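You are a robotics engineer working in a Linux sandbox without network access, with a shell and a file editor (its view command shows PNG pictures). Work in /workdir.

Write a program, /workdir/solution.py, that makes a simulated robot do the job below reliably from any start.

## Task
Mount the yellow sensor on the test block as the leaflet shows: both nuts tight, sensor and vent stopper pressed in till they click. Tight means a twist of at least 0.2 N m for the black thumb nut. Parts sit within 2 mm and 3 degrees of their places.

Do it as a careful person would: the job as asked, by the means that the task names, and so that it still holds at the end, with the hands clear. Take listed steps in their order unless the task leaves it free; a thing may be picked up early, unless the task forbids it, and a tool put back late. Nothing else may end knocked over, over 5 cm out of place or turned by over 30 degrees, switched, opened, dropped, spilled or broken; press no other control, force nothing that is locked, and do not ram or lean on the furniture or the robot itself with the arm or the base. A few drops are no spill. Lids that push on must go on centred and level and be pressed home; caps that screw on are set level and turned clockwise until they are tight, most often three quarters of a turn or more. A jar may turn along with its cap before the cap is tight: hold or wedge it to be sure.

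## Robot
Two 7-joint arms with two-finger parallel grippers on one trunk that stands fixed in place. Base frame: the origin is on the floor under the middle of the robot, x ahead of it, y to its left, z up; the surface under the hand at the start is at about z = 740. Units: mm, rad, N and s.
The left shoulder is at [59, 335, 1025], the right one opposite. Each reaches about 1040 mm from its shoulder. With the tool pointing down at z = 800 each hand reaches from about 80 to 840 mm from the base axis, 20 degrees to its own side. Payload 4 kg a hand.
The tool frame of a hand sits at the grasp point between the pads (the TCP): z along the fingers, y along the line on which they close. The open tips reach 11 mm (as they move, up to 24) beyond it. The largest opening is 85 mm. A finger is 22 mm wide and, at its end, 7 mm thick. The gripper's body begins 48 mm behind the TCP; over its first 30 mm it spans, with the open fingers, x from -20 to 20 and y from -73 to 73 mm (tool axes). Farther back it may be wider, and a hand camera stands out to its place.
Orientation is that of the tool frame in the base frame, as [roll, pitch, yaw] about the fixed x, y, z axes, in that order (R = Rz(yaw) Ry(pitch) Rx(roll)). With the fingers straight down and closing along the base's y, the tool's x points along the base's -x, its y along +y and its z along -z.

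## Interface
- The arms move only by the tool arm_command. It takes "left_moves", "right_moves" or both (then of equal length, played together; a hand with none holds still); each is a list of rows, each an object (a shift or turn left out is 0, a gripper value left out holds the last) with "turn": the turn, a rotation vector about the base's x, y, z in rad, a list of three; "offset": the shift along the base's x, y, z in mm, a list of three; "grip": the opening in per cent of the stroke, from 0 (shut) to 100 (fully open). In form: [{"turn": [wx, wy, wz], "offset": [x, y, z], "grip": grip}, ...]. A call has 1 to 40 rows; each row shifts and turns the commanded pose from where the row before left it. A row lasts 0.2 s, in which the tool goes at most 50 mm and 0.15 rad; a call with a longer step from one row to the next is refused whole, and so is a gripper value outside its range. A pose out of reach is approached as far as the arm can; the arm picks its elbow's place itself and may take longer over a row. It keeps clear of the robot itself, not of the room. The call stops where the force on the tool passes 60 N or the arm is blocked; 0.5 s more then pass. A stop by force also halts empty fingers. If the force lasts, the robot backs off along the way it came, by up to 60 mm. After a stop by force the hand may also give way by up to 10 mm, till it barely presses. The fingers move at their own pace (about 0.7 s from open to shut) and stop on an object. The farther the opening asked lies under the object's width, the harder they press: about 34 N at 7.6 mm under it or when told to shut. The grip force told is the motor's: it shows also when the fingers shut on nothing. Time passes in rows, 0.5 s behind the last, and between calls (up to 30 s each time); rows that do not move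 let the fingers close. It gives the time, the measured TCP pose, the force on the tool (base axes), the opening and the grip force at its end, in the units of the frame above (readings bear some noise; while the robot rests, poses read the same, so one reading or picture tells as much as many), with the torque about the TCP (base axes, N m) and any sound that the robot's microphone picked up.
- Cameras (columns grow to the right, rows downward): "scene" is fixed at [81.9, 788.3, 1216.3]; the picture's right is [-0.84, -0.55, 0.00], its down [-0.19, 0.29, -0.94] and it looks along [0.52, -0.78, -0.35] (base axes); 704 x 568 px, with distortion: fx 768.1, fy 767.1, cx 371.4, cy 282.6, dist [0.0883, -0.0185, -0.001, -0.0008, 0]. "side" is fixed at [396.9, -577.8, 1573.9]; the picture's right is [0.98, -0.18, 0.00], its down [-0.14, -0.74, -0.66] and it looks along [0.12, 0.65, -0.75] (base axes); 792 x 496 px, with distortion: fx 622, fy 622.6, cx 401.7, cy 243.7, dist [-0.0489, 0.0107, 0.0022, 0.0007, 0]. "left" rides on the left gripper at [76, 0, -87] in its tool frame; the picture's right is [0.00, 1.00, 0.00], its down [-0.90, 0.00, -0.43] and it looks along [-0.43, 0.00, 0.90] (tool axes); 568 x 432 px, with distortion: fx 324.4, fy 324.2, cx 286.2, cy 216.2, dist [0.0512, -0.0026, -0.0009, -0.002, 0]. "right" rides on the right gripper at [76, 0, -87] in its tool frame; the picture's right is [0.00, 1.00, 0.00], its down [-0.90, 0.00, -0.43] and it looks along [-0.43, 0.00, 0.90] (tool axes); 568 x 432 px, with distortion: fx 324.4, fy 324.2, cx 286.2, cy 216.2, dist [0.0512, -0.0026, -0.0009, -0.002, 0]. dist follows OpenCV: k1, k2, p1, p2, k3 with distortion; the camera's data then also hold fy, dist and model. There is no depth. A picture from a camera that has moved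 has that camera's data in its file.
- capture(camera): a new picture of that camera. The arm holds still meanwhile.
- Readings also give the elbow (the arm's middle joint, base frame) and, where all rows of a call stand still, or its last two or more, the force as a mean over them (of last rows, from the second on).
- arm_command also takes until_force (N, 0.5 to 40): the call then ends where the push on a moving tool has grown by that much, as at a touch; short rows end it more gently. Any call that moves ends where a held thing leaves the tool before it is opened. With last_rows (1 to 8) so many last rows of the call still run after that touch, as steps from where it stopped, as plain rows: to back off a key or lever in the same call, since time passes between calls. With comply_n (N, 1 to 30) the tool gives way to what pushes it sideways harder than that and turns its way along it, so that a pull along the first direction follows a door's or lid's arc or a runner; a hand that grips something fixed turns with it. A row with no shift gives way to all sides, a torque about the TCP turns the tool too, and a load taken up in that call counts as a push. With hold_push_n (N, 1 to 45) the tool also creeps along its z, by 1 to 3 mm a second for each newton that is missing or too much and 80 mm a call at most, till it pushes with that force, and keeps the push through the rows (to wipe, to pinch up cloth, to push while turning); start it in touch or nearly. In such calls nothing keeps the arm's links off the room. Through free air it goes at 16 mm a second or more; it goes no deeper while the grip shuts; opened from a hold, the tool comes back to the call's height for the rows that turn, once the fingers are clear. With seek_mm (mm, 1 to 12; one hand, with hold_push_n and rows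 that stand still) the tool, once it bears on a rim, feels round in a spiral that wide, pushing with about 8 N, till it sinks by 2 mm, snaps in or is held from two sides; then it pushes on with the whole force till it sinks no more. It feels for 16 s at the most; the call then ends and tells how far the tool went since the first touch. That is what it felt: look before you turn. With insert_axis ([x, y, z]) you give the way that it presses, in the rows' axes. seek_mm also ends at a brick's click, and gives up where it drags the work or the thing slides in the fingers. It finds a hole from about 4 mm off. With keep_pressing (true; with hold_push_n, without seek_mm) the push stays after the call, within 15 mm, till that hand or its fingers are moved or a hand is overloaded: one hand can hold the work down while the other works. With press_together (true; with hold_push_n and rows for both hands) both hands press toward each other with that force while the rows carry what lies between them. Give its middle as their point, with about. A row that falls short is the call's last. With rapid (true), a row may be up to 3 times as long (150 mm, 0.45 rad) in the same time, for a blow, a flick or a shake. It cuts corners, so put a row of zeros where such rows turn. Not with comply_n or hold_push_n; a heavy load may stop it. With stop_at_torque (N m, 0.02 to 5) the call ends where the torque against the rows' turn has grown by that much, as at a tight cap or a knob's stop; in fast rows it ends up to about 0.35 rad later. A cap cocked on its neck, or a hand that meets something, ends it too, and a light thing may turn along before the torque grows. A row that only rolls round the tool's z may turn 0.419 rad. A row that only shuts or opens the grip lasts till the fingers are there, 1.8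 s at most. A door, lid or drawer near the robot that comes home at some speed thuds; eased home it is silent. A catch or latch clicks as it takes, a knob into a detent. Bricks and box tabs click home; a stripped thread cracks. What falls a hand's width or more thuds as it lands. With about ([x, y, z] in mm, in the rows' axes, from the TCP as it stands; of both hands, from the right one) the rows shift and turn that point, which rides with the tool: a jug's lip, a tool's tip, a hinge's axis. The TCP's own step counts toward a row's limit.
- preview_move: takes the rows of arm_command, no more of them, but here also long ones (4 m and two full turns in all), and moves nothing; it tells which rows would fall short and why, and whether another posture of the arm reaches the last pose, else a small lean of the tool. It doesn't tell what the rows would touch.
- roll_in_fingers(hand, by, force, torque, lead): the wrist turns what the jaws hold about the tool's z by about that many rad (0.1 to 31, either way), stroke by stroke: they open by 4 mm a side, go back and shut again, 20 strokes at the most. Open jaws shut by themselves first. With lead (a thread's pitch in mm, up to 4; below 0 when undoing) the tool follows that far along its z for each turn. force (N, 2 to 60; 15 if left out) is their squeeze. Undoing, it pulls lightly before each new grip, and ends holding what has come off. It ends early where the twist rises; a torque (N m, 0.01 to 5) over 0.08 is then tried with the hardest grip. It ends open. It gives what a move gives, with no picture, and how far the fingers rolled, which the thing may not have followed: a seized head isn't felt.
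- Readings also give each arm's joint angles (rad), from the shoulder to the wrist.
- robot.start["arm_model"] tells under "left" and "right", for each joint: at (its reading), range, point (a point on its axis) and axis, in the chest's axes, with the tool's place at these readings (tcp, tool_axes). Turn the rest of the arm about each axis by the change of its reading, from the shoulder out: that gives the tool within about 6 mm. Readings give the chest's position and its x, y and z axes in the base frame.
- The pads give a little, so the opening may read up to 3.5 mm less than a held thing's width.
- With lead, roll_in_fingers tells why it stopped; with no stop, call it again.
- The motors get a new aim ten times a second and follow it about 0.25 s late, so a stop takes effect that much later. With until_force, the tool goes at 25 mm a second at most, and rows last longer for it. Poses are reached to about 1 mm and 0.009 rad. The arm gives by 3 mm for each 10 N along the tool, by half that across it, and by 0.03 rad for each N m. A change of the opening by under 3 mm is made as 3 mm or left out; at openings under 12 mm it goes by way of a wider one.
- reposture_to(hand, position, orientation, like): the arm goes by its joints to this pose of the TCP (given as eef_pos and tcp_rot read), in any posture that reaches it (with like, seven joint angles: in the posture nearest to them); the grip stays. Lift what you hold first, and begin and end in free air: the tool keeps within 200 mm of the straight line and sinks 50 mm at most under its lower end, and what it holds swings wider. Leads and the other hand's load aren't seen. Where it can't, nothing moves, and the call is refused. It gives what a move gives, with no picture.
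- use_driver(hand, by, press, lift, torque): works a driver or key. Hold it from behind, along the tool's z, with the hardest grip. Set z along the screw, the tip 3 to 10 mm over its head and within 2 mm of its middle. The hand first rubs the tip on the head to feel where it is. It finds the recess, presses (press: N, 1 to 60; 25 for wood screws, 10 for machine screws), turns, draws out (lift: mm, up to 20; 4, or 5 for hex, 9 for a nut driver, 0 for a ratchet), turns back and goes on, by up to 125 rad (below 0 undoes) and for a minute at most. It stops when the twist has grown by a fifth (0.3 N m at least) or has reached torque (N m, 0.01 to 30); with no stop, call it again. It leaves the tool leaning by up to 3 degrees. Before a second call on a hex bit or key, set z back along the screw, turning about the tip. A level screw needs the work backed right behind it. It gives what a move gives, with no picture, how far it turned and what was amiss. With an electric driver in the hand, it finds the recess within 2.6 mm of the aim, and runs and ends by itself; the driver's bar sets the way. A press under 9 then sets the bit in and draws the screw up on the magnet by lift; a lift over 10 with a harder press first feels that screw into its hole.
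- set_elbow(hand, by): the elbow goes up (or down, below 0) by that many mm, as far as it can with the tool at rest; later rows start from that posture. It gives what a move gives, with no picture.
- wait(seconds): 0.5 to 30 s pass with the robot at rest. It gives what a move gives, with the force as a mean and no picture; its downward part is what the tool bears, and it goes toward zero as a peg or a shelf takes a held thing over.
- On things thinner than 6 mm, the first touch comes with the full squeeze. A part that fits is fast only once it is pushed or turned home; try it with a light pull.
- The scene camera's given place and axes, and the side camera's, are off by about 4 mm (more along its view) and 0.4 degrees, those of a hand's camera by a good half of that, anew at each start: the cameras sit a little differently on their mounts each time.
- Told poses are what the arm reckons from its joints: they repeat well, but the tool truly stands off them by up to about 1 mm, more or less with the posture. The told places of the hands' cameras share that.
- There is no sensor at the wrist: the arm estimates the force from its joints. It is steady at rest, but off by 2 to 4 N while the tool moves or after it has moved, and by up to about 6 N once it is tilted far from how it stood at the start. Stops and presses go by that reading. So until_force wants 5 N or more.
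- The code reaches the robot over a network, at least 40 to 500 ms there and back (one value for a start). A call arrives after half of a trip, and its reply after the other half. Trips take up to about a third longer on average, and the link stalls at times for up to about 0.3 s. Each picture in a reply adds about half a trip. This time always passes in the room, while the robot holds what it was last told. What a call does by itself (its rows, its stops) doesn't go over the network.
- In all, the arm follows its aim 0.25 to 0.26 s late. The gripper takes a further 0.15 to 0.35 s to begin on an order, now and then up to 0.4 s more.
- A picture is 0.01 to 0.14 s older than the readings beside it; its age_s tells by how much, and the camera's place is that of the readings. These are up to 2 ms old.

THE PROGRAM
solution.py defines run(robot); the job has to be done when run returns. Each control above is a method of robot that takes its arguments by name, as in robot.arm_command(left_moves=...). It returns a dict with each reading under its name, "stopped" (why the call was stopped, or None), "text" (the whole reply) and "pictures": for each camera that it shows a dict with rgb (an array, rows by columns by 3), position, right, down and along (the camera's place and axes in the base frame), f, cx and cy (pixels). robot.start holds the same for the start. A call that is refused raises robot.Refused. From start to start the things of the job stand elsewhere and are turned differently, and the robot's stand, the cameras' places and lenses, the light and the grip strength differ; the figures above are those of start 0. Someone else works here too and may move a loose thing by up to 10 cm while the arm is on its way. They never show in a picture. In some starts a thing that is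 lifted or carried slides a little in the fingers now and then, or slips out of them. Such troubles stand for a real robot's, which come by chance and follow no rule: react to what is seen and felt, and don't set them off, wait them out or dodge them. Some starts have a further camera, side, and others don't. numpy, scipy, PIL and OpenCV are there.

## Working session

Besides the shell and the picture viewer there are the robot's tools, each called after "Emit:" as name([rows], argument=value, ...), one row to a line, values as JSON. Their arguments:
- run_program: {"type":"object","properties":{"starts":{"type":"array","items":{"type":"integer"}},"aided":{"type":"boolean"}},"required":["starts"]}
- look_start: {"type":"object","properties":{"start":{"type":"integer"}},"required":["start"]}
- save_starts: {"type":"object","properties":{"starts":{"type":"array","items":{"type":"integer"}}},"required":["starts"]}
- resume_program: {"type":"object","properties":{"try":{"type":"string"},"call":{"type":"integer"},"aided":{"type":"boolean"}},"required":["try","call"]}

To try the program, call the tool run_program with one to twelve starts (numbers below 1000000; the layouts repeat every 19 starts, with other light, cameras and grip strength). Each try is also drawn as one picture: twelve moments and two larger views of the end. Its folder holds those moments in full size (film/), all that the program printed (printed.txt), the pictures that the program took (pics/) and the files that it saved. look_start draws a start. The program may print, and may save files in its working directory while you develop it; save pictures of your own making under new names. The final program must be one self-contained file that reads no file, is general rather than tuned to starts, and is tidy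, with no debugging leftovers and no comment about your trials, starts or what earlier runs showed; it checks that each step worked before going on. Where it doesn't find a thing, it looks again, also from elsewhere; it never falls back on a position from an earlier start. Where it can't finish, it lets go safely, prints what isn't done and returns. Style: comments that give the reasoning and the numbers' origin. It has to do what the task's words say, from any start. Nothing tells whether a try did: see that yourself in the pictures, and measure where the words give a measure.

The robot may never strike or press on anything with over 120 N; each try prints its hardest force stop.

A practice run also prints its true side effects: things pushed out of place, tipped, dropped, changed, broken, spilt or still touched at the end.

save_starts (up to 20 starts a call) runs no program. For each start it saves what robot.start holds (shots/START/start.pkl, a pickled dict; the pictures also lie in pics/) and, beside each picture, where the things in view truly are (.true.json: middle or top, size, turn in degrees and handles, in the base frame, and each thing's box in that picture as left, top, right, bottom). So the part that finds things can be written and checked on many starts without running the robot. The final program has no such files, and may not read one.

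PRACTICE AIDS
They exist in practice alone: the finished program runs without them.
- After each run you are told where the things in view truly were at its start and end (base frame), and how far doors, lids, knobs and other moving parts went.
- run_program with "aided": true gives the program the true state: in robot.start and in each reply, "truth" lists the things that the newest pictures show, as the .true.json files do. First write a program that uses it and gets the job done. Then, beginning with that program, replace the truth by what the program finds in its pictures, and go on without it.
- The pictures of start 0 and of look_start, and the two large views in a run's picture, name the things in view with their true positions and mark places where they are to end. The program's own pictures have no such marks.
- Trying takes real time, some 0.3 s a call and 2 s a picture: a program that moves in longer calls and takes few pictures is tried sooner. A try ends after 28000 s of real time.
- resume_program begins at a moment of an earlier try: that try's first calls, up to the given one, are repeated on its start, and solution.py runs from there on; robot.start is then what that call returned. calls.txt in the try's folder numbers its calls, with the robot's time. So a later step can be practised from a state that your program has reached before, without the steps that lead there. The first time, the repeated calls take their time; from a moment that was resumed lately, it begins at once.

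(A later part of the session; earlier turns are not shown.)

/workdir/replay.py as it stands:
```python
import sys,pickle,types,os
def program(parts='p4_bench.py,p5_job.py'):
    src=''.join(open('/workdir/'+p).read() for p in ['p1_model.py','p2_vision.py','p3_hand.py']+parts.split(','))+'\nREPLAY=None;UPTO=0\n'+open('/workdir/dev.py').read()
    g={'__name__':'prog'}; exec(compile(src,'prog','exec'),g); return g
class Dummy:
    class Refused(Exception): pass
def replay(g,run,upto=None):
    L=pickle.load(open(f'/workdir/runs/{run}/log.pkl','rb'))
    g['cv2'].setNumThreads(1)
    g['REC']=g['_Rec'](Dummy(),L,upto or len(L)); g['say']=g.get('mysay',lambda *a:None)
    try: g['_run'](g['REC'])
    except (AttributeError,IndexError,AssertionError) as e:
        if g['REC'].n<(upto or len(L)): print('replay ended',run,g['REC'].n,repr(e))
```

```bash
cd /workdir; cat p4_bench.py
```

```text
# ---------------------------------------------------------------------------- holds

# Where the pads close on a thing, in its own frame: along which axis, how wide it is there, the
# point between them, how far the tips should reach beyond that point, and a cost for choosing.
# The first grip of each thing leaves it free to go into its seat. The others are for things that
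# lie in a tight spot or the wrong way up.
Grip = collections.namedtuple('Grip', 'axis width middle depth cost')
X, Y, Z = np.eye(3)
GRIPS = {RING: [Grip(Y, 50.6, (0, 0, 5), 3.5, 0), Grip(Y, 50.6, (0, 0, 6.3), 2.2, 0.9)],
         FLANGE: [Grip(Y, 22.8, (0, 0, 22), 9, 0), Grip(Y, 55, (0, 0, 3), 8, 0.7)],
         CLAMP: [Grip(Y, 30, (3, 0, 12), 8, 0), Grip(Z, 18.2, (2, 0, 9.1), 9, 0.3), Grip(X, 33.7, (5.9, 0, 13), 9, 0.9)],
         NUT: [Grip(Y, 25.6, (0, 0, 11), 6, 0), Grip(Y, 25.6, (0, 0, 8), 6, 0.3)],
         SENSOR: [Grip(Y, 32, (0, 0, 31), 9, 0), Grip(Z, 79.7, (0, 0, 24), 12, 0.7)],
         STOPPER: [Grip(Y, 17.8, (0, 0, 10), 7.5, 0), Grip(Y, 17.8, (0, 0, 4), 6, 0.3), Grip(Z, 28, (0, 0, 2), 7, 0.7)]}
# pose is the thing's in the tool frame; points are those of the open hand.
Hold = collections.namedtuple('Hold', 'cost pose width opening points suits_seat')


def hand_points(opening):
    return np.vstack([finger_points(opening), HAND_POINTS])


@functools.lru_cache(maxsize=None)
def holds(shape, *ups):
    """The ways to hold a thing, cheapest first, that keep the hand off the surface under it and
    lean by 60 degrees at most. ups are its upward directions (in its own frame) where it is
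    picked up and, if it is to be turned over, where it is put down."""
    ups, found = np.array(ups), []
    # The tips stay 1.5 over the surface; a thing that is turned over may fall the last 3 mm.
    floors = np.array([1.5 - shape.depth(up) - 3 * (up @ ups[0] < 0.9) for up in ups])
    spins_freely = shape.symmetric and np.abs(ups[:, 2]).min() > 0.99
    for grip in GRIPS[shape]:
        first = grip is GRIPS[shape][0]
        opening = min(grip.width + 8, FULL_OPENING)
        points = hand_points(opening)
        if shape.lying and first:
            rolls = (0, 0.14, -0.14)
        elif shape.symmetric and not spins_freely and ups[:, 2].min() > 0.85:     # askew, perhaps between the studs
            rolls = wrap(np.arange(8) * np.pi / 4)
        else:
            rolls = (0,)
        for side, pitch, roll in itertools.product((1,) if spins_freely else (1, -1), np.arange(48) * np.pi / 24, rolls):
            square = np.array([np.roll(grip.axis, -1), side * grip.axis, side * np.roll(grip.axis, 1)]).T
            axes = turn(roll * Z) @ square @ turn(pitch * Y)
            slopes = ups @ axes
            if slopes[:, 2].max() > -0.48:
                continue
            for aside in (0, 3, -3, 6, -6):     # off the pads' middle
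                sag = 10 * np.abs(slopes[:, 0]) - aside * slopes[:, 0] + (opening / 2 + 7) * np.abs(slopes[:, 1])
                depth = min(grip.depth, *(ups @ grip.middle - floors - sag) / -slopes[:, 2])
                tool = frame(axes, grip.middle + axes @ [aside, 0, depth - tip_length(grip.width)])
                body = apply(tool, points)
                if depth < 2 or shape.solid(body).min() < 2 or (body[points[:, 2] < -25] @ ups.T < floors + 5).any():
                    continue
                # Upright things are set in place straight. A lying one is taken with a lean toward
                # its top, so that the hand is at least 30 degrees over the level, camera up, when it stands.
                straight = axes[2, 2] < -0.45 and axes[2, 0] > 0 if shape.lying else axes[2, 2] < -0.999
                cost = grip.cost + np.arccos(np.minimum(-slopes[:, 2], 1)).mean() + min(2 * abs(roll), 0.3) + abs(aside) / 15 \
                    + 0.6 * (1 - depth / grip.depth)
                found.append(Hold(cost, inv(tool), grip.width, opening, points, straight and first and roll == aside == 0))
    return sorted(found, key=lambda hold: hold.cost)


def holds_for(shape, *ups):
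    return holds(shape, *[tuple(up.round(3)) for up in ups])


# ---------------------------------------------------------------------------- the bench

class Trouble(Exception):
    """A step that can't be done."""


WANTED = {STAND: 1, SENSOR: 1, RING: 1, FLANGE: 1, CLAMP: 2, STOPPER: 1, NUT: 2}     # from the leaflet
MOUNT_SLACK = [1.5, 1.5, 2.6, 0.004, 0.004, 0.004]      # a good half of 4 mm and 0.4 degrees
OPEN_HAND = hand_points(FULL_OPENING)
# A hand takes the thing with a hold at the pose pick, and lets go of it at the pose place.
# stage is the thing as it will then rest on the table, or None if it goes to its seat.
Plan = collections.namedtuple('Plan', 'cost hand hold thing pick place stage', defaults=[None] * 4)
RELAY = 1.5         # the cost of putting a thing down on the way; a pose at the arm's limit costs 1


def cheapest(options):
    return sorted(options, key=lambda option: option[0])


def camera_at(point, distance, yaw, lean=(0, 0, 0)):
    """The tool's pose that puts the point in the middle of its picture."""
    axes = tool_pose((0, 0, 0), yaw, lean)[:3, :3]
    return frame(axes, point - axes @ apply(CAMERA_MOUNT, (0, 0, distance)))


def remounted(mount, x):
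    return mount @ frame(turn(x[3:6]), x[:3])


def mount_from_pads(views):
    """How the camera sits on its hand, from where the open pads show in its pictures. Their edges
    lie close together, so the fit is begun from many guesses; the right one gets over 0.9."""
    fits = []
    for guess in sorted(itertools.product((-4, -2, 0, 2, 4), (-4, -2, 0, 2, 4), (-6, -3, 0, 3, 6)), key=norm):
        x, support = solve(lambda x: [(view, view.told @ remounted(frame(at=guess), x), Thing(OPEN_PADS, view.tool), ())
                                      for view in views], MOUNT_SLACK, (8, 6, 4, 2))
        fits.append((-support, remounted(frame(at=guess), x)))
        if support > 0.85:
            break
    return cheapest(fits)[0][1]


class Bench:
    """What is known of the bench, and the ways of the hands over it."""

    def __init__(self, robot):
        self.robot = robot
        self.hands = [Hand(robot, side) for side in ('left', 'right')]
        self.block = None
        self.loose = []
        self.mounted = []                       # on the block, with poses in the block's frame
        self.first_views = []                   # (hand, view) from before anything was touched
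        self.bare = np.zeros(MAP.shape[:2], bool)
        self.seen = np.zeros(MAP.shape[:2], bool)
        self.clutter = np.zeros(MAP.shape[:2])  # the height of whatever else stands there

    def block_of(self, hand):
        return hand.block or self.block

    def table(self, hand):
        return self.block_of(hand).bottom if self.block else TABLE

    def fixed(self, hand):
        """The block and what is mounted on it."""
        block = self.block_of(hand)
        return [block] + [Thing(thing.shape, block.pose @ thing.pose) for thing in self.mounted] if block else []

    def count(self, shape):
        return sum(thing.shape is shape for thing in self.loose + self.mounted)

    def clutter_at(self, points):
        cells = np.clip(((points[:, :2] - MAP[0, 0]) / CELL).astype(int), 0, np.array(MAP.shape[:2]) - 1)
        return self.clutter[cells[:, 0], cells[:, 1]]

    def clearance(self, hand, pose, points, things):
        """The least gap between these points of the hand and the things, the clutter and (tips aside) the table."""
        placed = apply(pose, points)
        clutter = self.clutter_at(placed)
        gaps = (placed[:, 2] - self.table(hand) - clutter)[(clutter > 0) | (points[:, 2] < -25)]
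        return min([gaps.min()] + [thing.distance(placed).min() for thing in things])

    # ------------------------------------------------------------------------ moving about

    @staticmethod
    def parking(hand):
        """Out on its own side, beyond the other hand's work."""
        return tool_pose((380, hand.sign * 480, 1020), hand.sign * np.pi / 2)

    def park(self, hand):
        if norm((hand.pose - self.parking(hand))[:3, 3]) > 5:
            self.fly(hand, self.parking(hand))

    def travel(self, hand, goal, opening=None):
        self.park(self.hands[1 - self.hands.index(hand)])
        return self.fly(hand, goal, opening)

    def fly(self, hand, goal, opening=None):
        """Take the hand to the goal; tells whether it got there. If a joint came to its stop or the
        hand met something, it tries once more from higher up and from its usual posture."""
        if hand.move(*self.flight(hand, goal, opening, 15), step=48, grip=opening):
            return True
        say('FLY short', (hand.pose - goal)[:3, 3], REC.last['stopped'], round(hand.strain(goal), 2))  #DEV
        hand.rise(80, step=35)
        hand.reposture(hand.aim)
        return hand.move(*self.flight(hand, goal, opening, 60), step=48, grip=opening)

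    def flight(self, hand, goal, opening, margin):
        """Poses up, across and down, with the hand and what it holds by the margin over all things
        near the way. A held thing is carried no higher, and at half the speed."""
        points = np.vstack([hand_points(hand.opening), finger_points(opening or hand.opening)]
                           + ([hand.held.cloud[::5]] if hand.held else []))
        things = [(thing, thing.cloud[:, 2].max()) for thing in self.fixed(hand) + self.loose]
        way = np.array([hand.aim] + hand.path(hand.aim, goal, 25 if hand.held else 35, hand.joints[6])[0])
        heights = way[:, 2, 3].copy()
        if hand.held:
            heights[1:-1] = 0
        for k, pose in enumerate(way):
            placed = apply(pose, points)
            ground = self.table(hand) + self.clutter_at(placed)
            for thing, top in things:
                near = thing.distance(np.c_[placed[:, :2], np.full(len(placed), thing.middle[2] - 8)]) < 25
                ground[near] = np.maximum(ground[near], top)
            heights[k] = max(heights[k], pose[2, 3] + margin + (ground - placed[:, 2]).max())
        apart = norm(way[:, None, :2, 3] - way[None, :, :2, 3], axis=-1)
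        way[:, 2, 3] = (heights - apart).max(1)                 # climbs at 45 degrees
        poses = list(way) + [goal]
        return [pose for pose, last in zip(poses, [hand.aim] + poses) if np.abs(pose - last).max() > 1e-3] or [goal]

    # ------------------------------------------------------------------------ looking

    def look_at(self, hand, point, yaw, distance=180):
        """A picture of the point, as nearly upright, at that yaw and at that distance as the arm's
        reach and the things around allow. From 180 mm a pixel is 0.55 mm."""
        outward = np.cross(unit((point - hand.shoulder) * (1, 1, 0)), UP)
        options = []
        for spin, lean, back in itertools.product((0, np.pi / 2, -np.pi / 2, np.pi), np.arange(6) * 0.13, (0, 40, 80)):
            pose = camera_at(point, distance + back, yaw + spin, lean * outward)
            options.append((5 * max(hand.strain(pose) - 0.8, 0) + lean + abs(spin) / 2 + back / 100, pose))
        for _, pose in cheapest(options):
            if self.clearance(hand, pose, OPEN_HAND, self.fixed(hand) + self.loose) > 15:
                self.travel(hand, pose, FULL_OPENING)
                break
        return hand.look()

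    def scan(self, x, facing):
        """Picture the bench from a row of places, with the cameras facing one way or the other, and
        tell where the block seems to be. A picture takes in about 600 mm of x and 250 mm of y."""
        blocks = []
        for hand in self.hands:
            views = []
            for y in (330, 150, -30):
                self.travel(hand, tool_pose((x, hand.sign * y, 1000), facing * hand.sign * np.pi / 2), FULL_OPENING)
                views.append(hand.look())
            hand.mount_error = mount_from_pads(views)
            for view in views:
                view.camera = view.told @ hand.mount_error
                self.first_views.append((hand, view))
                blocks += [block for block in detect(view, BLOCK, TABLE, []) if view.shows(block.cloud).mean() > 0.6]
        return blocks

    def survey(self):
        """Find the block, calibrate the cameras on it, then find the parts."""
        for hand in self.hands:
            hand.reposture(self.parking(hand))
        blocks = self.scan(600, 1) or self.scan(500, -1) or self.scan(700, -1)
        if not blocks:
            raise Trouble('the test block was not found')
        views = list(self.first_views)
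        self.block = best_of(blocks)
        for hand in self.hands[::-1]:
            self.calibrate(hand)
        for hand, view in views:
            view.camera = view.told @ hand.mount_error
            for shape in WANTED:
                self.loose += detect(view, shape, self.table(hand), self.fixed(hand) + self.loose)
            self.map_table(hand, view)
        for thing in sorted(self.loose, key=lambda thing: thing.support):
            if self.count(thing.shape) > WANTED[thing.shape]:
                self.loose.remove(thing)
        self.map_clutter()
        say('survey', [(t.shape.name[-5:], round(t.support, 2)) for t in self.loose if t.support < 0.65], [s.name for s in WANTED if self.count(s) < WANTED[s]])  #DEV

    def calibrate(self, hand):
        """Find how the camera sits on this hand, and the block's place by this arm's readings,
        from the open pads and from four views of the bare block that differ as much as may be."""
        leans = [0.3 * np.array([np.cos(a), np.sin(a), 0]) for a in np.arange(8) * np.pi / 4]
        poses = [camera_at(self.block.middle, distance, yaw, lean * scale) for yaw in np.arange(8) * np.pi / 4
                 for lean in leans for distance, scale in ((220, 1), (260, 1.7))]
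        poses = [pose for pose in poses if hand.strain(pose) < 0.7 and abs(hand.posture(pose)[2]) < 2.8
                 and angle_between((pose @ CAMERA_MOUNT)[:3, 2], -UP) < 0.75]
        chosen = poses[:1]
        while 0 < len(chosen) < 4:
            chosen.append(max(poses, key=lambda pose: min(
                norm(turn_of(pose @ inv(other))) + 2 * angle_between(pose[:3, 2], other[:3, 2]) for other in chosen)))
        views = []
        for pose in sorted(chosen, key=lambda pose: abs(hand.posture(pose)[2] - hand.joints[6])):
            self.travel(hand, pose)
            views.append(hand.look())
        if not views:
            return
        self.first_views += [(hand, view) for view in views]
        block = best_of(settle(view, [self.block], 8, ()) for view in views)

        def scene(x):
            """x: the camera on its mount, the block, and each view's own error of the arm."""
            cameras = [view.told @ remounted(hand.mount_error, x) for view in views]
            return [(view, camera, Thing(OPEN_PADS, view.tool), ()) for view, camera in zip(views, cameras)] \
                + [(view, shifted(camera, error), nudged(block, x[6:12]), ())
                   for view, camera, error in zip(views, cameras, x[12:].reshape(-1, 3))]

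        x, support = solve(scene, MOUNT_SLACK + [3, 3, 3, 0.002, 0.002, 0.02] + [0.2] * 3 * len(views), (6, 4, 3, 2, 2))
        say(hand.side, 'calibrated', round(support, 2), x[:3], x[3:6] * 1e3, 'block', nudged(block, x[6:12]).middle)  #DEV
        if support > SURE:
            hand.mount_error = remounted(hand.mount_error, x)
            hand.block = self.block = nudged(block, x[6:12])

    def map_table(self, hand, view):
        bare, shown = from_above(view, (view.colours['table'] & (view.clear > 0), view.clear), self.table(hand))
        self.bare |= bare > 0.5
        self.seen |= shown > 0.5

    def map_clutter(self):
        """Whatever covers the table and is no known thing is clutter. Its height is unknown:
        take it to rise at 55 degrees from 20 mm at its rim, as the leaflet does."""
        covered = self.seen & ~self.bare
        for thing in [self.block] + self.loose:
            covered &= thing.distance(map_at(TABLE + 8)) > 25
        covered = cv2.morphologyEx(covered.astype(np.uint8), cv2.MORPH_OPEN, np.ones((7, 7), np.uint8))
        self.clutter = covered * (20 + 1.43 * CELL * cv2.distanceTransform(covered, cv2.DIST_L2, 3))

    def levelled(self, hand, thing):
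        """The thing set down on the table or the block, if it was seen within 2.5 mm of that."""
        gap = min((thing.bottom - self.table(hand) - level for level in (0, HEIGHTS[BLOCK])), key=abs)
        return Thing(thing.shape, shifted(thing.pose, -gap * (abs(gap) < 2.5) * UP), thing.support)

    def check(self, hand, thing, yaw):
        """Look closely at a loose thing, and put right what is known of it and of those round it.
        Someone may have moved them: those that are not there are struck out and looked for."""
        view = self.look_at(hand, thing.middle, yaw)
        for other in [thing] + thing.near(self.loose, 90):
            if other is thing or view.shows(other.cloud).mean() > 0.95:
                level = self.levelled(hand, other)
                guesses = [nudged(level, np.r_[0, 0, 0, a * UP]) for a in other.shape.yaws(other.way, 48)]
                fitted = settle(view, guesses, 6, other.near(self.fixed(hand) + self.loose, 90))
                if fitted.support < 0.55 or norm(fitted.middle - other.middle) > 2.5: say('  refit', other.shape.name, round(fitted.support, 2), fitted.middle - other.middle)  #DEV
                if fitted.support > 0.5:
                    other.pose, other.support = fitted.pose, fitted.support
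                elif other is thing or fitted.support < 0.35:
                    self.loose.remove(other)
                    if other.shape is STAND:
                        self.loose += detect(view, STAND, self.table(hand), self.fixed(hand) + self.loose)[:1]
                    else:
                        self.search(other.shape, other.middle)
                        return

    def examine(self, shape, point, eye):
        """Look from two sides at a point that was seen from eye; if a thing of that shape is there,
        or nearer to the eye (on top of something), enter it. The sensor is looked for from higher
        up, as it may stand on end, even in the flange."""
        hand = min(self.hands, key=lambda hand: norm(hand.shoulder - point))
        views = [self.look_at(hand, point, side * hand.sign * np.pi / 2, 260 if shape is SENSOR else 180)
                 for side in (1, -1)]
        thing = None
        for rise in (0, 25, 50, 75) if shape is SENSOR else (0, 25):
            place = point + rise * (eye - point) / (eye - point)[2]
            found = recognise(views, shape, place, self.table(hand), self.fixed(hand), self.loose)
            say('  examine', shape.name, place, found and (round(found.support, 2), np.degrees(np.arccos(min(found.up[2], 1))).round(), true_err(found)), tru(shape))  #DEV
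            thing = best_of(filter(None, (thing, found))) if found else thing
            if thing and thing.support > 0.65:      # look-alikes, such as the thing end for end, get up to 0.6
                break
        if not thing or thing.near(self.fixed(hand)[1:] + self.loose, 1):
            return False
        self.loose.append(self.levelled(hand, thing))
        return True

    def on_bench(self, point):
        """Whether the point is by a known thing or has the table round it; beyond the edge it has under half."""
        return any(thing.distance(point) < 30 for thing in [self.block] + self.loose) \
            or self.bare[norm(MAP - point[:2], axis=-1) < 60].mean() > 0.45

    def search(self, shape, near):
        """Find a thing that has fallen, was moved or was missed. The first pictures are taken
        again, those that show the place near first, and compared; then the bench's ends are seen."""
        round_it = near + [(x, y, 0) for x in range(-100, 101, 25) for y in range(-100, 101, 25)]
        stations = [(hand, before.tool, before) for hand, before in sorted(
            self.first_views, key=lambda pair: -pair[1].shows(round_it).mean())]
        stations += [(hand, tool_pose((x, hand.sign * 420, 1000), -hand.sign * np.pi / 2), None)
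                     for hand in self.hands for x in (450, 700)]
        tried = []
        for hand, pose, before in stations:
            self.travel(hand, pose, FULL_OPENING)
            view, (block, *known) = hand.look(), self.fixed(hand) + self.loose
            self.map_table(hand, view)
            points = [np.array([x, y, TABLE + 10]) for x, y, _ in spot(view, shape, self.table(hand), [block] + known)]
            points += changes(view, before, shape, block, known) if before else []
            for point in sorted(points, key=lambda point: norm((point - near)[:2])):
                if self.on_bench(point) and all(norm(point - other) > 10 for other in tried) and len(tried) < 16:
                    tried.append(point)
                    if self.examine(shape, point, view.camera[:3, 3]):
                        return
        raise Trouble(f'the {shape.name} was not found')

    def find(self, shape, point):
        if not self.examine(shape, point, point + UP):
            self.search(shape, point)

    # ------------------------------------------------------------------------ choosing grasps

    def best_pose(self, hand, thing, hold, things):
        """The cost of that hold on the thing (inf if it can't be had), and the hand's pose for it."""
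        options = []
        for spin in np.arange(24 if thing.shape.symmetric and abs(thing.up[2]) > 0.99 else 1) * np.pi / 12:
            pose = thing.pose @ frame(turn(spin * UP)) @ inv(hold.pose)
            strain = max(hand.strain(pose), hand.strain(shifted(pose, 70 * UP)))
            if strain < 1:
                roll = hand.posture(pose)[2]
                options.append((strain ** 2 + max(abs(roll) - 2.5, 0) + 0.03 * abs(roll - hand.joints[6]), pose))
        best, things = (np.inf, None), thing.near(things, 170)
        for cost, pose in cheapest(options):
            if cost < best[0]:
                gap = self.clearance(hand, pose, hold.points, things)
                if gap > 0:
                    best = cheapest([best, (cost + max(8 - gap, 0) ** 2 / 20, pose)])[0]
        return best

    def picks(self, thing, some_holds, others):
        """The ten best ways to pick the thing up with one of these holds."""
        found = []
        for hold, hand in itertools.product(some_holds, self.hands):
            if len(found) == 10 and hold.cost > found[-1].cost:
                break
            cost, pose = self.best_pose(hand, thing, hold, others)
            if cost < np.inf:
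                cost += hold.cost + 0.2 * (norm(hand.pose[:3, 3] - thing.middle) > 150)
                found = cheapest(found + [Plan(cost, hand, hold, thing, pose)])[:10]
        return found

    def seatings(self, shape, up, seat, others):
        """The ways to bring a thing that lies with that direction up into its seat."""
        found = []
        for hold, hand in itertools.product(holds_for(shape, up), self.hands):
            if hold.suits_seat and hand.block:
                cost, pose = self.best_pose(hand, Thing(shape, shifted(hand.block.pose @ seat, 4 * UP)), hold, others)
                if cost < np.inf:
                    found.append(Plan(cost + hold.cost, hand, hold, place=pose))
        return found

    def stages(self, thing):
        """Bare spots in easy reach of both hands at which to put the thing down, with their costs."""
        room = CELL * cv2.distanceTransform(self.bare.astype(np.uint8), cv2.DIST_L2, 3)
        spots = []
        for cell in itertools.product(range(60, 150, 15), range(150, 480, 20)):
            place = np.r_[MAP[cell], TABLE + 10]
            gap = min([room[cell]] + [other.distance(place) for other in self.loose if other is not thing])
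            if gap > 45:
                spots.append((max(100 - gap, 0) / 30 + norm(place - thing.middle) / 1000, place))
        return cheapest(spots)[:25]

    def plan(self, thing, seat):
        """Which hand takes the thing, how, and where to. It goes to its seat (in the block's frame)
        if one hold serves both ends well. Else it goes to a stage from which one does, and on the
        way it is turned toward the right way up. With no seat it is only moved aside."""
        shape, plans = thing.shape, [Plan(np.inf, None, None)]
        others = self.fixed(self.hands[0]) + [other for other in self.loose if other is not thing]
        for way in self.seatings(shape, thing.up, seat, others) if seat is not None else ():
            plans += [way._replace(cost=way.cost + pick.cost - pick.hold.cost, thing=thing, pick=pick.pick)
                      for pick in self.picks(thing, [way.hold], others) if pick.hand is way.hand]
        for way in [way for way in shape.ways if way.handlings <= thing.way.handlings]:
            if seat is None:
                onward = []
            elif way.handlings:
                onward = [Plan(RELAY * way.handlings + hold.cost, hand, hold) for hand in self.hands for later in shape.ways
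                          if later.handlings < way.handlings for hold in holds_for(shape, way.axes[2], later.axes[2])[:6]]
            else:
                onward = self.seatings(shape, way.axes[2], seat, others)
            least = RELAY + min((plan.cost for plan in onward), default=0 if seat is None else np.inf)
            if least < cheapest(plans)[0].cost:
                plans += self.relays(thing, way, onward, others, least, cheapest(plans)[0].cost)
        best = cheapest(plans)[0]
        return best if best.cost < np.inf else None

    def relays(self, thing, way, onward, others, least, best):
        """Plans that put the thing down in that way, on stages from which one of the onward plans
        can take it. They cost `least` or more; the search ends once it can't beat the best by much."""
        plans, picks = [], self.picks(thing, holds_for(thing.shape, thing.up, way.axes[2]), others)
        for extra, spot_ in self.stages(thing) if picks else ():
            if best < least + extra + picks[0].cost + 0.3:
                break
            for yaw in thing.shape.yaws(way, 12):
                stage = thing.shape.resting(spot_, yaw, self.table(picks[0].hand), way)
                later = min((plan.cost + self.best_pose(plan.hand, stage, plan.hold, others)[0] for plan in onward), default=0)
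                for pick in picks:
                    if pick.cost + RELAY + extra + later < best:
                        cost, place = self.best_pose(pick.hand, stage, pick.hold, others)
                        plans.append(pick._replace(cost=pick.cost + RELAY + extra + later + cost, place=place, stage=stage))
                        best = min(best, plans[-1].cost)
        return plans
```

```bash
cd /workdir; cat p5_job.py; cat build.py
```

```text
# ---------------------------------------------------------------------------- the job

def seat_at(xy, z, yaw=0.0):
    return frame(turn(yaw * UP), (*xy, z))


# seat    the thing's final pose in the block's frame; the heights were found by touch
# proud   how far over that it is brought; from there it falls, or is screwed or pressed home
# entry   the height over that at which it begins to meet what takes it
# slack   how far short of that it may stop
# seek    if it bears on a rim, it may be pushed in; ring and flange lie loose, so nothing may push on them
Step = collections.namedtuple('Step', 'shape seat proud entry slack seek')
STEPS = ([Step(RING, seat_at(PORT, -3.3), 0, 3, 4.2, False), Step(FLANGE, seat_at(PORT, 4), 0, 3, 1.6, False)]
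         + [Step(CLAMP, seat_at(stud, 0, yaw), 18, 12, 2, False) for stud, yaw in zip(STUDS, (-np.pi / 2, np.pi / 2))]
         + [Step(NUT, seat_at(stud, 18), 7, 5, 1.5, True) for stud in STUDS]
         + [Step(SENSOR, seat_at(PORT, 34), 1, 15, 3, True), Step(STOPPER, seat_at(VENT, 0), 1, 11, 4, True)])
# Where else to try round a place that was missed: the holes have 1 mm of play, the aim is up to 2 mm off.
AROUND = [1.2 * np.array([np.cos(a), np.sin(a), 0]) for a in np.array([0, 2, 4, 1, 3, 5]) * np.pi / 3]


class Job(Bench):

    # ------------------------------------------------------------------------ fetching

    def fetch(self, shape, seat, near):
        """Take up a thing of that shape with a hold that suits the seat; return the plan for it.
        With no seat, put it aside. If one is missing, it is looked for near that point first."""
        looked = None
        for _ in range(20):
            while self.count(shape) < WANTED[shape]:
                self.search(shape, near)
            things = sorted([thing for thing in self.loose if thing.shape is shape],
                            key=lambda thing: self.block.distance(thing.middle))
            # If there is no room for the fingers, a part that lies in the way is moved first.
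            choices = [(thing, seat) for thing in things] \
                + [(other, None) for other in things[0].near(self.loose, 45) if other.shape is not STAND]
            plan = next(filter(None, itertools.starmap(self.plan, choices)), None)
            if not plan:
                raise Trouble(f'the {shape.name} lies where no hand can take it')
            if looked != (plan.hand, plan.thing):
                looked = plan.hand, plan.thing
                self.check(plan.hand, plan.thing, yaw_and_lean(plan.pick)[0])
                continue
            say(plan.thing.shape.name, plan.hand.side, round(plan.cost, 2), plan.thing.middle, round(plan.thing.support, 2), 'err', true_err(plan.thing), 'w', plan.hold.width, 'lean', np.degrees([norm(yaw_and_lean(p)[1]) for p in (plan.pick, plan.place)]).round(), 'stage', plan.stage and (plan.stage.middle[:2], plan.stage.way.handlings))  #DEV
            looked = None
            if self.pick(plan):
                if plan.stage:
                    self.put_down(plan)
                if not plan.stage or (seat is None and plan.thing.shape is shape):
                    return plan
        raise Trouble(f'the {shape.name} could not be picked up')

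    def pick(self, plan):
        """Tells whether the thing is in the hand. If not, it is looked at anew."""
        hand, hold, thing = plan.hand, plan.hold, plan.thing
        across = plan.pick[:3, 1]
        above = shifted(plan.pick, 32 * unit(UP - across * across[2]))      # the pads pass it on both sides
        there = self.travel(hand, above, hold.opening) and hand.move(plan.pick, step=4, until_force=10)
        self.loose.remove(thing)
        if there:
            hand.grip(hold.width - 4.5)         # gives 16 to 21 N
            say('  grip', hand.opening, hand.squeeze)  #DEV
            if hand.squeeze > 8 and hand.opening < hold.width + 2.5:
                # The pads centre the thing between them; along them it is off by what the arm was.
                miss = (hand.pose - plan.pick)[:3, 3] @ plan.pick[:3, :3] * (1, 0, 1)
                hand.held = Thing(thing.shape, shifted(hold.pose, -miss))
                hand.rise(8 if thing.bottom < self.table(hand) + 20 else 36, step=4)    # it may be on a stud
                return True
            hand.grip(hold.opening)
        say('  PICK FAILED', there, hand.opening, (hand.pose - plan.pick)[:3, 3], tru(thing.shape))  #DEV
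        hand.move(above, step=10)
        self.search(thing.shape, thing.middle)
        return False

    @staticmethod
    def in_hand(hand, view):
        """Correct the held thing's pose from the picture. It may have slid between the pads, or
        even tipped; each is taken to be so only if it fits the picture clearly better."""
        held, axes = Thing(hand.held.shape, view.tool @ hand.held.pose), view.tool[:3, :3]
        firm = fit([view], held, [1.5, 0.3, 0.6, 0.003, 0.003, 0.003], axes, reaches=(5, 3, 2, 2))
        guesses = [firm] + sweep([view], [held], 9 * axes.T[[0, 2]])
        slid, tipped = (best_of(fit([view], guess, [2, 0.3, 2, 0.003, pitch, 0.003], axes) for guess in guesses)
                        for pitch in (0.003, 0.1))
        fitted = cheapest([(margin - thing.support, thing) for margin, thing in ((0, firm), (0.06, slid), (0.12, tipped))])[0][1]
        say('  in hand', *np.round([firm.support, slid.support, tipped.support], 2), (fitted.middle - held.middle) @ axes, np.degrees(turn_of(inv(held.pose) @ tipped.pose)).round(1), 'true', true_err(fitted), tru(held.shape))  #DEV
        hand.held = Thing(held.shape, inv(view.tool) @ fitted.pose, fitted.support)

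    @staticmethod
    def aim_for(hand, target, planned):
        """The tool's pose that brings the held thing to the target, as near to the planned as may be."""
        if hand.held.shape.symmetric:
            (a, b), (c, d) = (inv(target) @ planned @ hand.held.pose)[:2, :2]
            target = target @ frame(turn(np.arctan2(c - b, a + d) * UP))
        return target @ inv(hand.held.pose)

    @staticmethod
    def let_go(hand):
        if hand.held:
            hand.held = None
            hand.grip(hand.opening + 10)
            hand.rise(20)

    def put_down(self, plan):
        """Put the held thing on its stage. If it was turned over, see how it has come to rest."""
        hand, stage = plan.hand, plan.stage
        self.travel(hand, shifted(plan.place, 25 * UP))
        self.in_hand(hand, hand.look())
        goal = self.aim_for(hand, stage.pose, plan.place)
        room = apply(goal, finger_points(hand.opening))[:, 2].min() - stage.bottom
        hand.move(shifted(goal, (8 - min(room, 0)) * UP))
        hand.lower(shifted(goal, max(-1, -room) * UP))
        self.let_go(hand)
        if plan.thing.up @ stage.shape.ways[0].axes[2] > 0.99:
            self.loose.append(stage)
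        else:
            self.find(stage.shape, stage.middle)

    # ------------------------------------------------------------------------ seating

    def block_in(self, hand, view, thing):
        """The block as this very picture has it: the arm's readings are off by up to 1 mm, by posture."""
        block = fit([view], hand.block, [0.7, 0.7, 0.3, 1e-4, 1e-4, 0.002], others=[thing] + self.fixed(hand)[1:])
        return block if block.support > SURE else hand.block

    def goal_from_picture(self, plan, target):
        """The tool's pose that brings the held thing to the target (in the block's frame), and the
        pose that it has now. Both come from one picture, so the errors of camera and arm cancel."""
        hand = plan.hand
        view = hand.look()
        self.in_hand(hand, view)
        block = self.block_in(hand, view, Thing(hand.held.shape, view.tool @ hand.held.pose))
        return self.aim_for(hand, block.pose @ target, plan.place), view.tool

    def insert(self, plan, step):
        """Lower the held thing until it may be let go. If it won't go, look again from above."""
        hand, target = plan.hand, shifted(step.seat, step.proud * UP)
        for _ in range(3):
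            above = shifted(self.aim_for(hand, hand.block.pose @ target, plan.place), (step.entry + 12) * UP)
            if not self.travel(hand, above):
                return False
            goal, _ = self.goal_from_picture(plan, target)
            for aside in [0 * UP] + ([] if step.seek else AROUND):
                hand.move(shifted(goal, aside + (step.entry + 3) * UP), step=10)
                short, before = hand.lower(shifted(goal, aside - 2 * UP)) - 2, np.inf
                say('  lowered', (hand.pose - goal)[:3, 3], hand.force)  #DEV
                while step.seek and step.slack < short < min(before - 1.5, step.entry + 4):
                    hand.command([{}] * 5, hold_push_n=10, seek_mm=3, insert_axis=[0, 0, -1])
                    short, before = (hand.pose - goal)[2, 3], short
                    say('  seek', (hand.pose - goal)[:3, 3], hand.force, (REC.last['stopped'] or '')[30:70])  #DEV
                if short <= step.slack:
                    return True
                hand.rise(max(step.entry + 3 - short, 2), step=4)
        return False

    def centre(self, plan, step):
        """Shift the flange, still held, to the middle of the port. It has over 1 mm of play
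        there, and the clamps' feet clear it by only half of that."""
        hand = plan.hand
        for _ in range(6):
            goal, now = self.goal_from_picture(plan, step.seat)
            miss = (goal - now)[:3, 3] * (1, 1, 0)
            say('  centre', -miss, (hand.pose - now)[:3, 3])  #DEV
            if norm(miss) < 0.4:
                return
            hand.move(shifted(goal, 1.5 * UP))
            hand.lower(shifted(goal, -UP))

    def drop(self, plan, step):
        """Let the clamp fall down its stud. At a height of 10 it has to pass a step on the stud
        and the flange's rim: a push there can flip the flange out of the port, but falling it
        finds its own way. Its foot swings back as it falls, so it is let go a little nearer to the
        flange. The fingers feel whether it hangs, and at last they set it square."""
        hand, width = plan.hand, plan.hold.width
        seat = hand.block.pose @ step.seat
        seated = seat @ inv(plan.hold.pose)
        for bias in (0.7, 0.3, 1.2, 0, 0.7, 1.5, -0.3, 0.7):
            goal, _ = self.goal_from_picture(plan, shifted(step.seat, step.proud * UP))
            hand.move(shifted(goal, bias * seat[:3, 0]), step=4)
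            hand.held = None
            hand.grip(width + 6)
            hand.move(shifted(seated, 17 * UP), step=4)         # the tips are 2.5 over a seated clamp
            hand.grip(width - 4.5)
            say('  dropped', bias, hand.squeeze, tru(CLAMP))  #DEV
            if hand.squeeze < 8:
                hand.grip(width + 8)
                if hand.move(seated, step=4, until_force=8):
                    hand.grip(width - 4.5)
                break
            hand.held = Thing(CLAMP, inv(hand.pose) @ shifted(seat, 9.5 * UP))
            hand.rise(6, step=4)
        hand.held = None
        hand.grip(width + 10)
        hand.rise(35)

    def sits(self, hand, shape, seat, height=2.0):
        """Look, from a second side if need be, whether the thing is within 2 mm and 3 degrees of the seat."""
        yaw = yaw_and_lean(hand.pose)[0]
        for spin in (0, np.pi / 2):
            view = self.look_at(hand, apply(hand.block.pose @ seat, shape.middle), yaw + spin)
            block = self.block_in(hand, view, Thing(shape, hand.block.pose @ seat))
            others = [thing for thing in self.fixed(hand) if thing.shape is not shape or shape in (CLAMP, NUT)]
            others += Thing(shape, block.pose @ seat).near(self.loose, 40)
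            thing = fit([view], Thing(shape, block.pose @ seat), [1.5, 1.5, height / 2, 0.02, 0.02, 0.1],
                        others=others, reaches=(5, 4, 3, 2, 2))
            miss = inv(seat) @ inv(block.pose) @ thing.pose
            twist = turn_of(miss) * (1, 1, not shape.symmetric)
            say('  sits', round(thing.support, 2), miss[:3, 3], np.degrees(twist), tru(shape))  #DEV
            there = thing.support > (0.4 if shape is FLANGE else 0.5)       # its edges are faint, grey on grey
            if there and norm(miss[:2, 3]) < 2 and abs(miss[2, 3]) < height and norm(twist) < np.radians(3):
                return True
        say('NOT SEATED', shape.name, tru(shape))  #DEV
        return False

    def tighten(self, hand, step):
        """Screw the held nut down: about 7 turns at a pitch of 1 mm, 2 turns a call. It is tight
        when the twist, well over the 0.2 N m asked for, comes at once in a new call."""
        hand.held, width = None, GRIPS[NUT][0].width
        hand.grip(width + 8)
        for _ in range(8):
            # The hand follows the nut down; from 30 over the block the fingers' backs clear the flange's hub.
            height = hand.block.middle[2] + 30 + tip_length(width)
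            hand.move(tool_pose((*hand.pose[:2, 3], height), yaw_and_lean(hand.pose)[0]), step=4)
            reply = hand.note(self.robot.roll_in_fingers(hand=hand.side, by=31, force=15, torque=0.35, lead=1.0))
            say('  rolled', reply['fingers rolled'], (reply['stopped'] or '')[:30], reply.get('heard'), tru(NUT))  #DEV
            tight = 'twist' in (reply['stopped'] or '') and reply['fingers rolled'] < 0.3
            if tight:
                break
        hand.rise(20)
        if tight and not self.sits(hand, NUT, step.seat):
            raise Trouble('a thumb nut is tight before it is down on its clamp')
        return tight

    def press(self, hand, step):
        """Press the thing home from straight above with the shut fingers, harder till it clicks.
        Push fits take up to 30 N."""
        self.mounted.append(Thing(step.shape, step.seat))
        top = (0, 0, step.shape.wires[:, 2].max() + tip_length(0))
        options = []
        for other, yaw in itertools.product([other for other in self.hands if other.block], np.arange(12) * np.pi / 6):
            pose = tool_pose(apply(other.block.pose @ step.seat, top), yaw)
            options.append((other.strain(pose) ** 2 + 0.2 * (other is not hand)
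                            + 0.05 * abs(other.posture(pose)[2] - other.joints[6])
                            + max(20 - self.clearance(other, pose, HAND_POINTS, self.fixed(other)), 0), other, pose))
        _, hand, pose = cheapest(options)[0]
        self.travel(hand, shifted(pose, 25 * UP), 0)
        hand.move(shifted(pose, 5 * UP), step=10)
        for force in (10, 24, 32, 40):
            if not any(other.heard_click for other in self.hands):
                hand.command([{}] * 8, hold_push_n=force)
                say('  press', force, REC.last.get('heard'), (hand.pose - pose)[:3, 3], hand.force, tru(step.shape))  #DEV
        hand.rise(30)
        self.mounted.pop()
        if not any(other.heard_click for other in self.hands) or not self.sits(hand, step.shape, step.seat):
            raise Trouble(f'the {step.shape.name} has not clicked home')
        return True

    def attempt(self, step):
        """Fetch the thing and bring it home. Tells whether that worked; if not, it is found again.
        Ring and flange are looked at afterwards, by base_is_shifted."""
        target = shifted(step.seat, step.proud * UP)
        plan = self.fetch(step.shape, target, self.place_of(step))
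        hand, done = plan.hand, True
        for either in self.hands:
            either.heard_click = False
        if not self.insert(plan, step):
            self.put_down(plan._replace(place=plan.pick, stage=plan.thing))
            return False
        if step.shape is RING:
            self.let_go(hand)
        elif step.shape is FLANGE:
            self.centre(plan, step)
            self.let_go(hand)
        elif step.shape is CLAMP:
            self.drop(plan, step)
            done = self.sits(hand, CLAMP, step.seat)
        elif step.shape is NUT:
            done = self.tighten(hand, step)
        else:
            self.let_go(hand)
            done = self.sits(hand, step.shape, target, height=4) and self.press(hand, step)
        if not done:
            self.find(step.shape, self.place_of(step))
        return done

    def place_of(self, step):
        return apply(self.block.pose @ step.seat, step.shape.middle)

    def find_dropped(self):
        """Look for what has slipped out of a hand: under it, if it stood still, or else all round."""
        hand = next(hand for hand in self.hands if hand.held)
        shape, near, hand.held = hand.held.shape, apply(hand.pose, hand.held.middle), None
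        say('DROPPED', shape.name, (near - self.block.middle).round(), tru(shape))  #DEV
        hand.rise(50)
        self.search(shape, near)

    def base_is_shifted(self):
        """Until a nut is tight, ring and flange lie loose, and whatever touches them may shift
        them. Look at the upper one, unless a fallen part covers it."""
        if not self.mounted or any(thing.shape is NUT for thing in self.mounted):
            return False
        step = STEPS[min(len(self.mounted), 2) - 1]
        hand = min([hand for hand in self.hands if hand.block], key=lambda hand: norm(hand.pose[:3, 3] - self.block.middle))
        return not Thing(step.shape, self.block.pose @ step.seat).near(self.loose, 10) \
            and not self.sits(hand, step.shape, step.seat)

    def assemble(self):
        """Go through the steps of the leaflet; a step that fails is begun again. While ring or
        flange are out of place, what lies on top is taken off and put aside."""
        for _ in range(4 * len(STEPS)):
            try:
                while self.base_is_shifted():
                    self.mounted.pop()
                    step = STEPS[len(self.mounted)]
                    self.find(step.shape, self.place_of(step))
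                    self.fetch(step.shape, None, self.place_of(step))
                step = STEPS[len(self.mounted)]
                if self.attempt(step):
                    self.mounted.append(Thing(step.shape, step.seat))
            except Dropped:
                self.find_dropped()
            if len(self.mounted) == len(STEPS):
                return
        raise Trouble(f'the {step.shape.name} does not go into its place')

    def withdraw(self):
        """Set down what a hand still holds, right where it is, and take both hands clear."""
        for hand in self.hands:
            if hand.held:
                with contextlib.suppress(Dropped):
                    hand.lower(shifted(hand.aim, (TABLE - hand.aim[2, 3]) * UP), step=4)
                self.let_go(hand)
        for hand in sorted(self.hands, key=lambda hand: hand.pose[2, 3]):
            self.park(hand)


def run(robot):
    job = Job(robot)
    try:
        job.survey()
        job.assemble()
    except (Trouble, robot.Refused) as trouble:
        print(f'Stopped: {trouble}. Not mounted:', ', '.join(step.shape.name for step in STEPS[len(job.mounted):]))
    job.withdraw()
# usage: build.py [final] | [job=FILE] [replay=RUN:CALL]
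import sys
a=dict(x.split('=') if '=' in x else (x,1) for x in sys.argv[1:])
parts=['p1_model.py','p2_vision.py','p3_hand.py']+a.get('job','p4_bench.py,p5_job.py').split(',')
s=''.join(open(p).read() for p in parts)
if 'final' in a:
    s=''.join(l for l in s.splitlines(True) if not l.rstrip().endswith('#DEV'))
else:
    r,n=(a['replay'].split(':') if 'replay' in a else (None,0))
    s+=f"\nREPLAY={repr('/workdir/runs/'+r+'/log.pkl') if r else None}; UPTO={n}\n"+open('dev.py').read()
open(a.get('out','solution.py'),'w').write(s)
```

```bash
cd /workdir; ps aux | grep -c "t_dump"; ps aux --sort=-%cpu | head -5; for f in v/d0.txt v/d1.txt; do echo == $f; tail -n 5 $f | cut -c1-200; done; cat t_dump.py; cat x_slip.py; cat dev.py; free -m
```

```text
3
USER       PID %CPU %MEM    VSZ   RSS TTY      STAT START   TIME COMMAND
root      6790  0.5  0.0      0     0 ?        I    13:22   1:03 [kdamond.0]
== v/d0.txt
Stopped: the thumb nut lies where no hand can take it. Not mounted: thumb nut, yellow sensor, vent stopper
039_start31 7 337
replay ended 039_start33 349 AssertionError((349, 'reposture_to', 'arm_command'))
039_start33 6 349
== v/d1.txt
039_start32 14 401
039_start34 4 167
# dump the inputs of the search's wide views: t_dump.py RUN...
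from replay import *
import numpy as np,pickle,re
g=program('p4_bench.py,p5_job.py,x_slip.py'); globals().update({k:v for k,v in g.items() if not k.startswith('__')})
_rec,_spot,_chg,_look,_search=recognise,spot,changes,Hand.look,Job.search
def look(s):
    v=_look(s); v.n=g['REC'].n; v.side=s.side; v.opening=s.opening; return v
Hand.look=look
ST={}
def search(self,shape,near):
    ST['job']=self; ST['near']=near; return _search(self,shape,near)
Job.search=search
def rec(*a):
    return _rec(*a) if g['REC'].n in FOUND else None
def chg(view,before,shape,block,known):
    L=g['REC'].log; pic=lambda v:(L[v.n][2]['pictures'][v.side],v.opening,inv(v.told)@v.camera)
    tr=next(L[k][2]['truth'] for k in range(view.n,0,-1) if 'truth' in L[k][2])
    OUT.append(dict(run=RUN,n=view.n,view=pic(view),before=pic(before),shape=shape.name,block=block.pose,known=[(t.shape.name,t.pose) for t in known],truth=[t for t in tr if shape.name in t['name']],near=ST['near'],bare=np.packbits(ST['job'].bare),seen=np.packbits(ST['job'].seen)))
    return _chg(view,before,shape,block,known)
g['recognise'],g['changes']=rec,chg
for RUN in sys.argv[1:]:
    OUT=[]; _S.update({'left': None, 'done': set(), 'rng': None})
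    FOUND={int(re.match(r'\[(\d+)',l).group(1)) for l in open(f'runs/{RUN}/trace.txt') if 'examine' in l and 'np.float' in l}
    try: replay(g,RUN)
    except Exception as e: print(RUN,repr(e))
    pickle.dump(OUT,open(f'obs/search_{RUN}.pkl','wb')); print(RUN,len(OUT),g['REC'].n,flush=True)

# stress test of the recovery: the fingers are opened somewhere along some carries
_cmd, _pick, _S = Hand.command, Job.pick, {'left': None, 'done': set(), 'rng': None}
def pick(self, plan):
    if _S['rng'] is None:
        _S['rng'] = np.random.default_rng(int(abs(self.robot.start['pictures']['left']['f']) * 1000) + SALT)
        _S['steps'] = set(_S['rng'].choice(STEPSET, NDROP, replace=False).tolist())
    k = len(self.mounted); _S['left'] = None; _S['k'] = k
    if k in _S['steps'] and k not in _S['done']:
        _S['left'] = int(_S['rng'].integers(2, 17))
    return _pick(self, plan)
def command(s, rows, aim=None, **o):
    if _S['left'] is not None and s.held and not o and 'offset' in rows[0]:
        if _S['left'] < len(rows):
            k = _S['left']; _S['left'] = None; _S['done'].add(_S['k'])
            rows = rows[:k + 3]; rows[k]['grip'] = percent(s.opening + 12)
            s.note(s.robot.arm_command(**{s.side + '_moves': rows}))
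            raise Dropped
        _S['left'] -= len(rows)
    return _cmd(s, rows, aim, **o)
Hand.command, Job.pick = command, pick
SALT, NDROP, STEPSET = 1, 5, 8


# ---- development hook (not part of the final program)
import pickle as _pk, time as _tm, os as _os
np.set_printoptions(suppress=True, precision=2, linewidth=170)
class _Rec:
    def __init__(s, robot, replay=None, upto=0):
        s._r, s.log, s.replay, s.upto = robot, [], replay, upto
        s.Refused = robot.Refused
        s.start = _unpack(replay[0][2]) if replay else robot.start
        s.log.append(('start', {}, _pack(s.start))); s.n = 0; s.last = s.start
    def __getattr__(s, name):
        def call(**k):
            s.n += 1
            if s.replay and s.n <= s.upto:
                assert s.replay[s.n][0] == name, (s.n, name, s.replay[s.n][0])
                r = _unpack(s.replay[s.n][2])
            else:
                r = getattr(s._r, name)(**k)
            s.log.append((name, k, _pack(r))); s.last = r
            return r
        return call
def _pack(r):
    r = dict(r)
    r['pictures'] = {c: dict(p, rgb=cv2.imencode('.png', p['rgb'])[1]) for c, p in r.get('pictures', {}).items()}
    return r
def _unpack(r):
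    r = dict(r)
    r['pictures'] = {c: dict(p, rgb=cv2.imdecode(p['rgb'], 1)) for c, p in r.get('pictures', {}).items()}
    return r
def say(*a):
    if REC.n >= REC.upto:
        print(f'[{REC.n}]', *a, file=open('trace.txt', 'a'))
        if str(a[0]).strip()[:4].isupper(): print(f'[{REC.n}]', *a)
def tru(shape):
    return ' '.join('(%.0f,%.0f,%.0f y%.0f t%.0f)' % (*t['centre'], t['yaw'], t['tilt']) for t in REC.last.get('truth', []) if shape.name in t['name'])
def true_err(thing):
    c = apply(thing.pose, {RING: (0, 0, 5), FLANGE: (0, 0, 15), CLAMP: (5.75, 0, 9), NUT: (0, 0, 8), SENSOR: (0, 0, 24), STOPPER: (0, 0, 2)}[thing.shape])
    e = [c - t['centre'] for t in REC.last.get('truth', []) if thing.shape.name in t['name']]
    return min(e, key=norm).round(1) if e else None
_run = run
def run(robot):
    global REC
    cv2.setNumThreads(1)
    REC = _Rec(robot, _pk.load(open(REPLAY, 'rb')) if REPLAY else None, UPTO)
    t0 = _tm.process_time()
    try:
        _run(REC)
    finally:
        _pk.dump(REC.log, open('log.pkl', 'wb'))
        print('cpu', round(_tm.process_time() - t0), 'calls', REC.n)
               total        used        free      shared  buff/cache   available
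Mem:            3984        1465        2104          13         646        2519
Swap:              0           0           0
```

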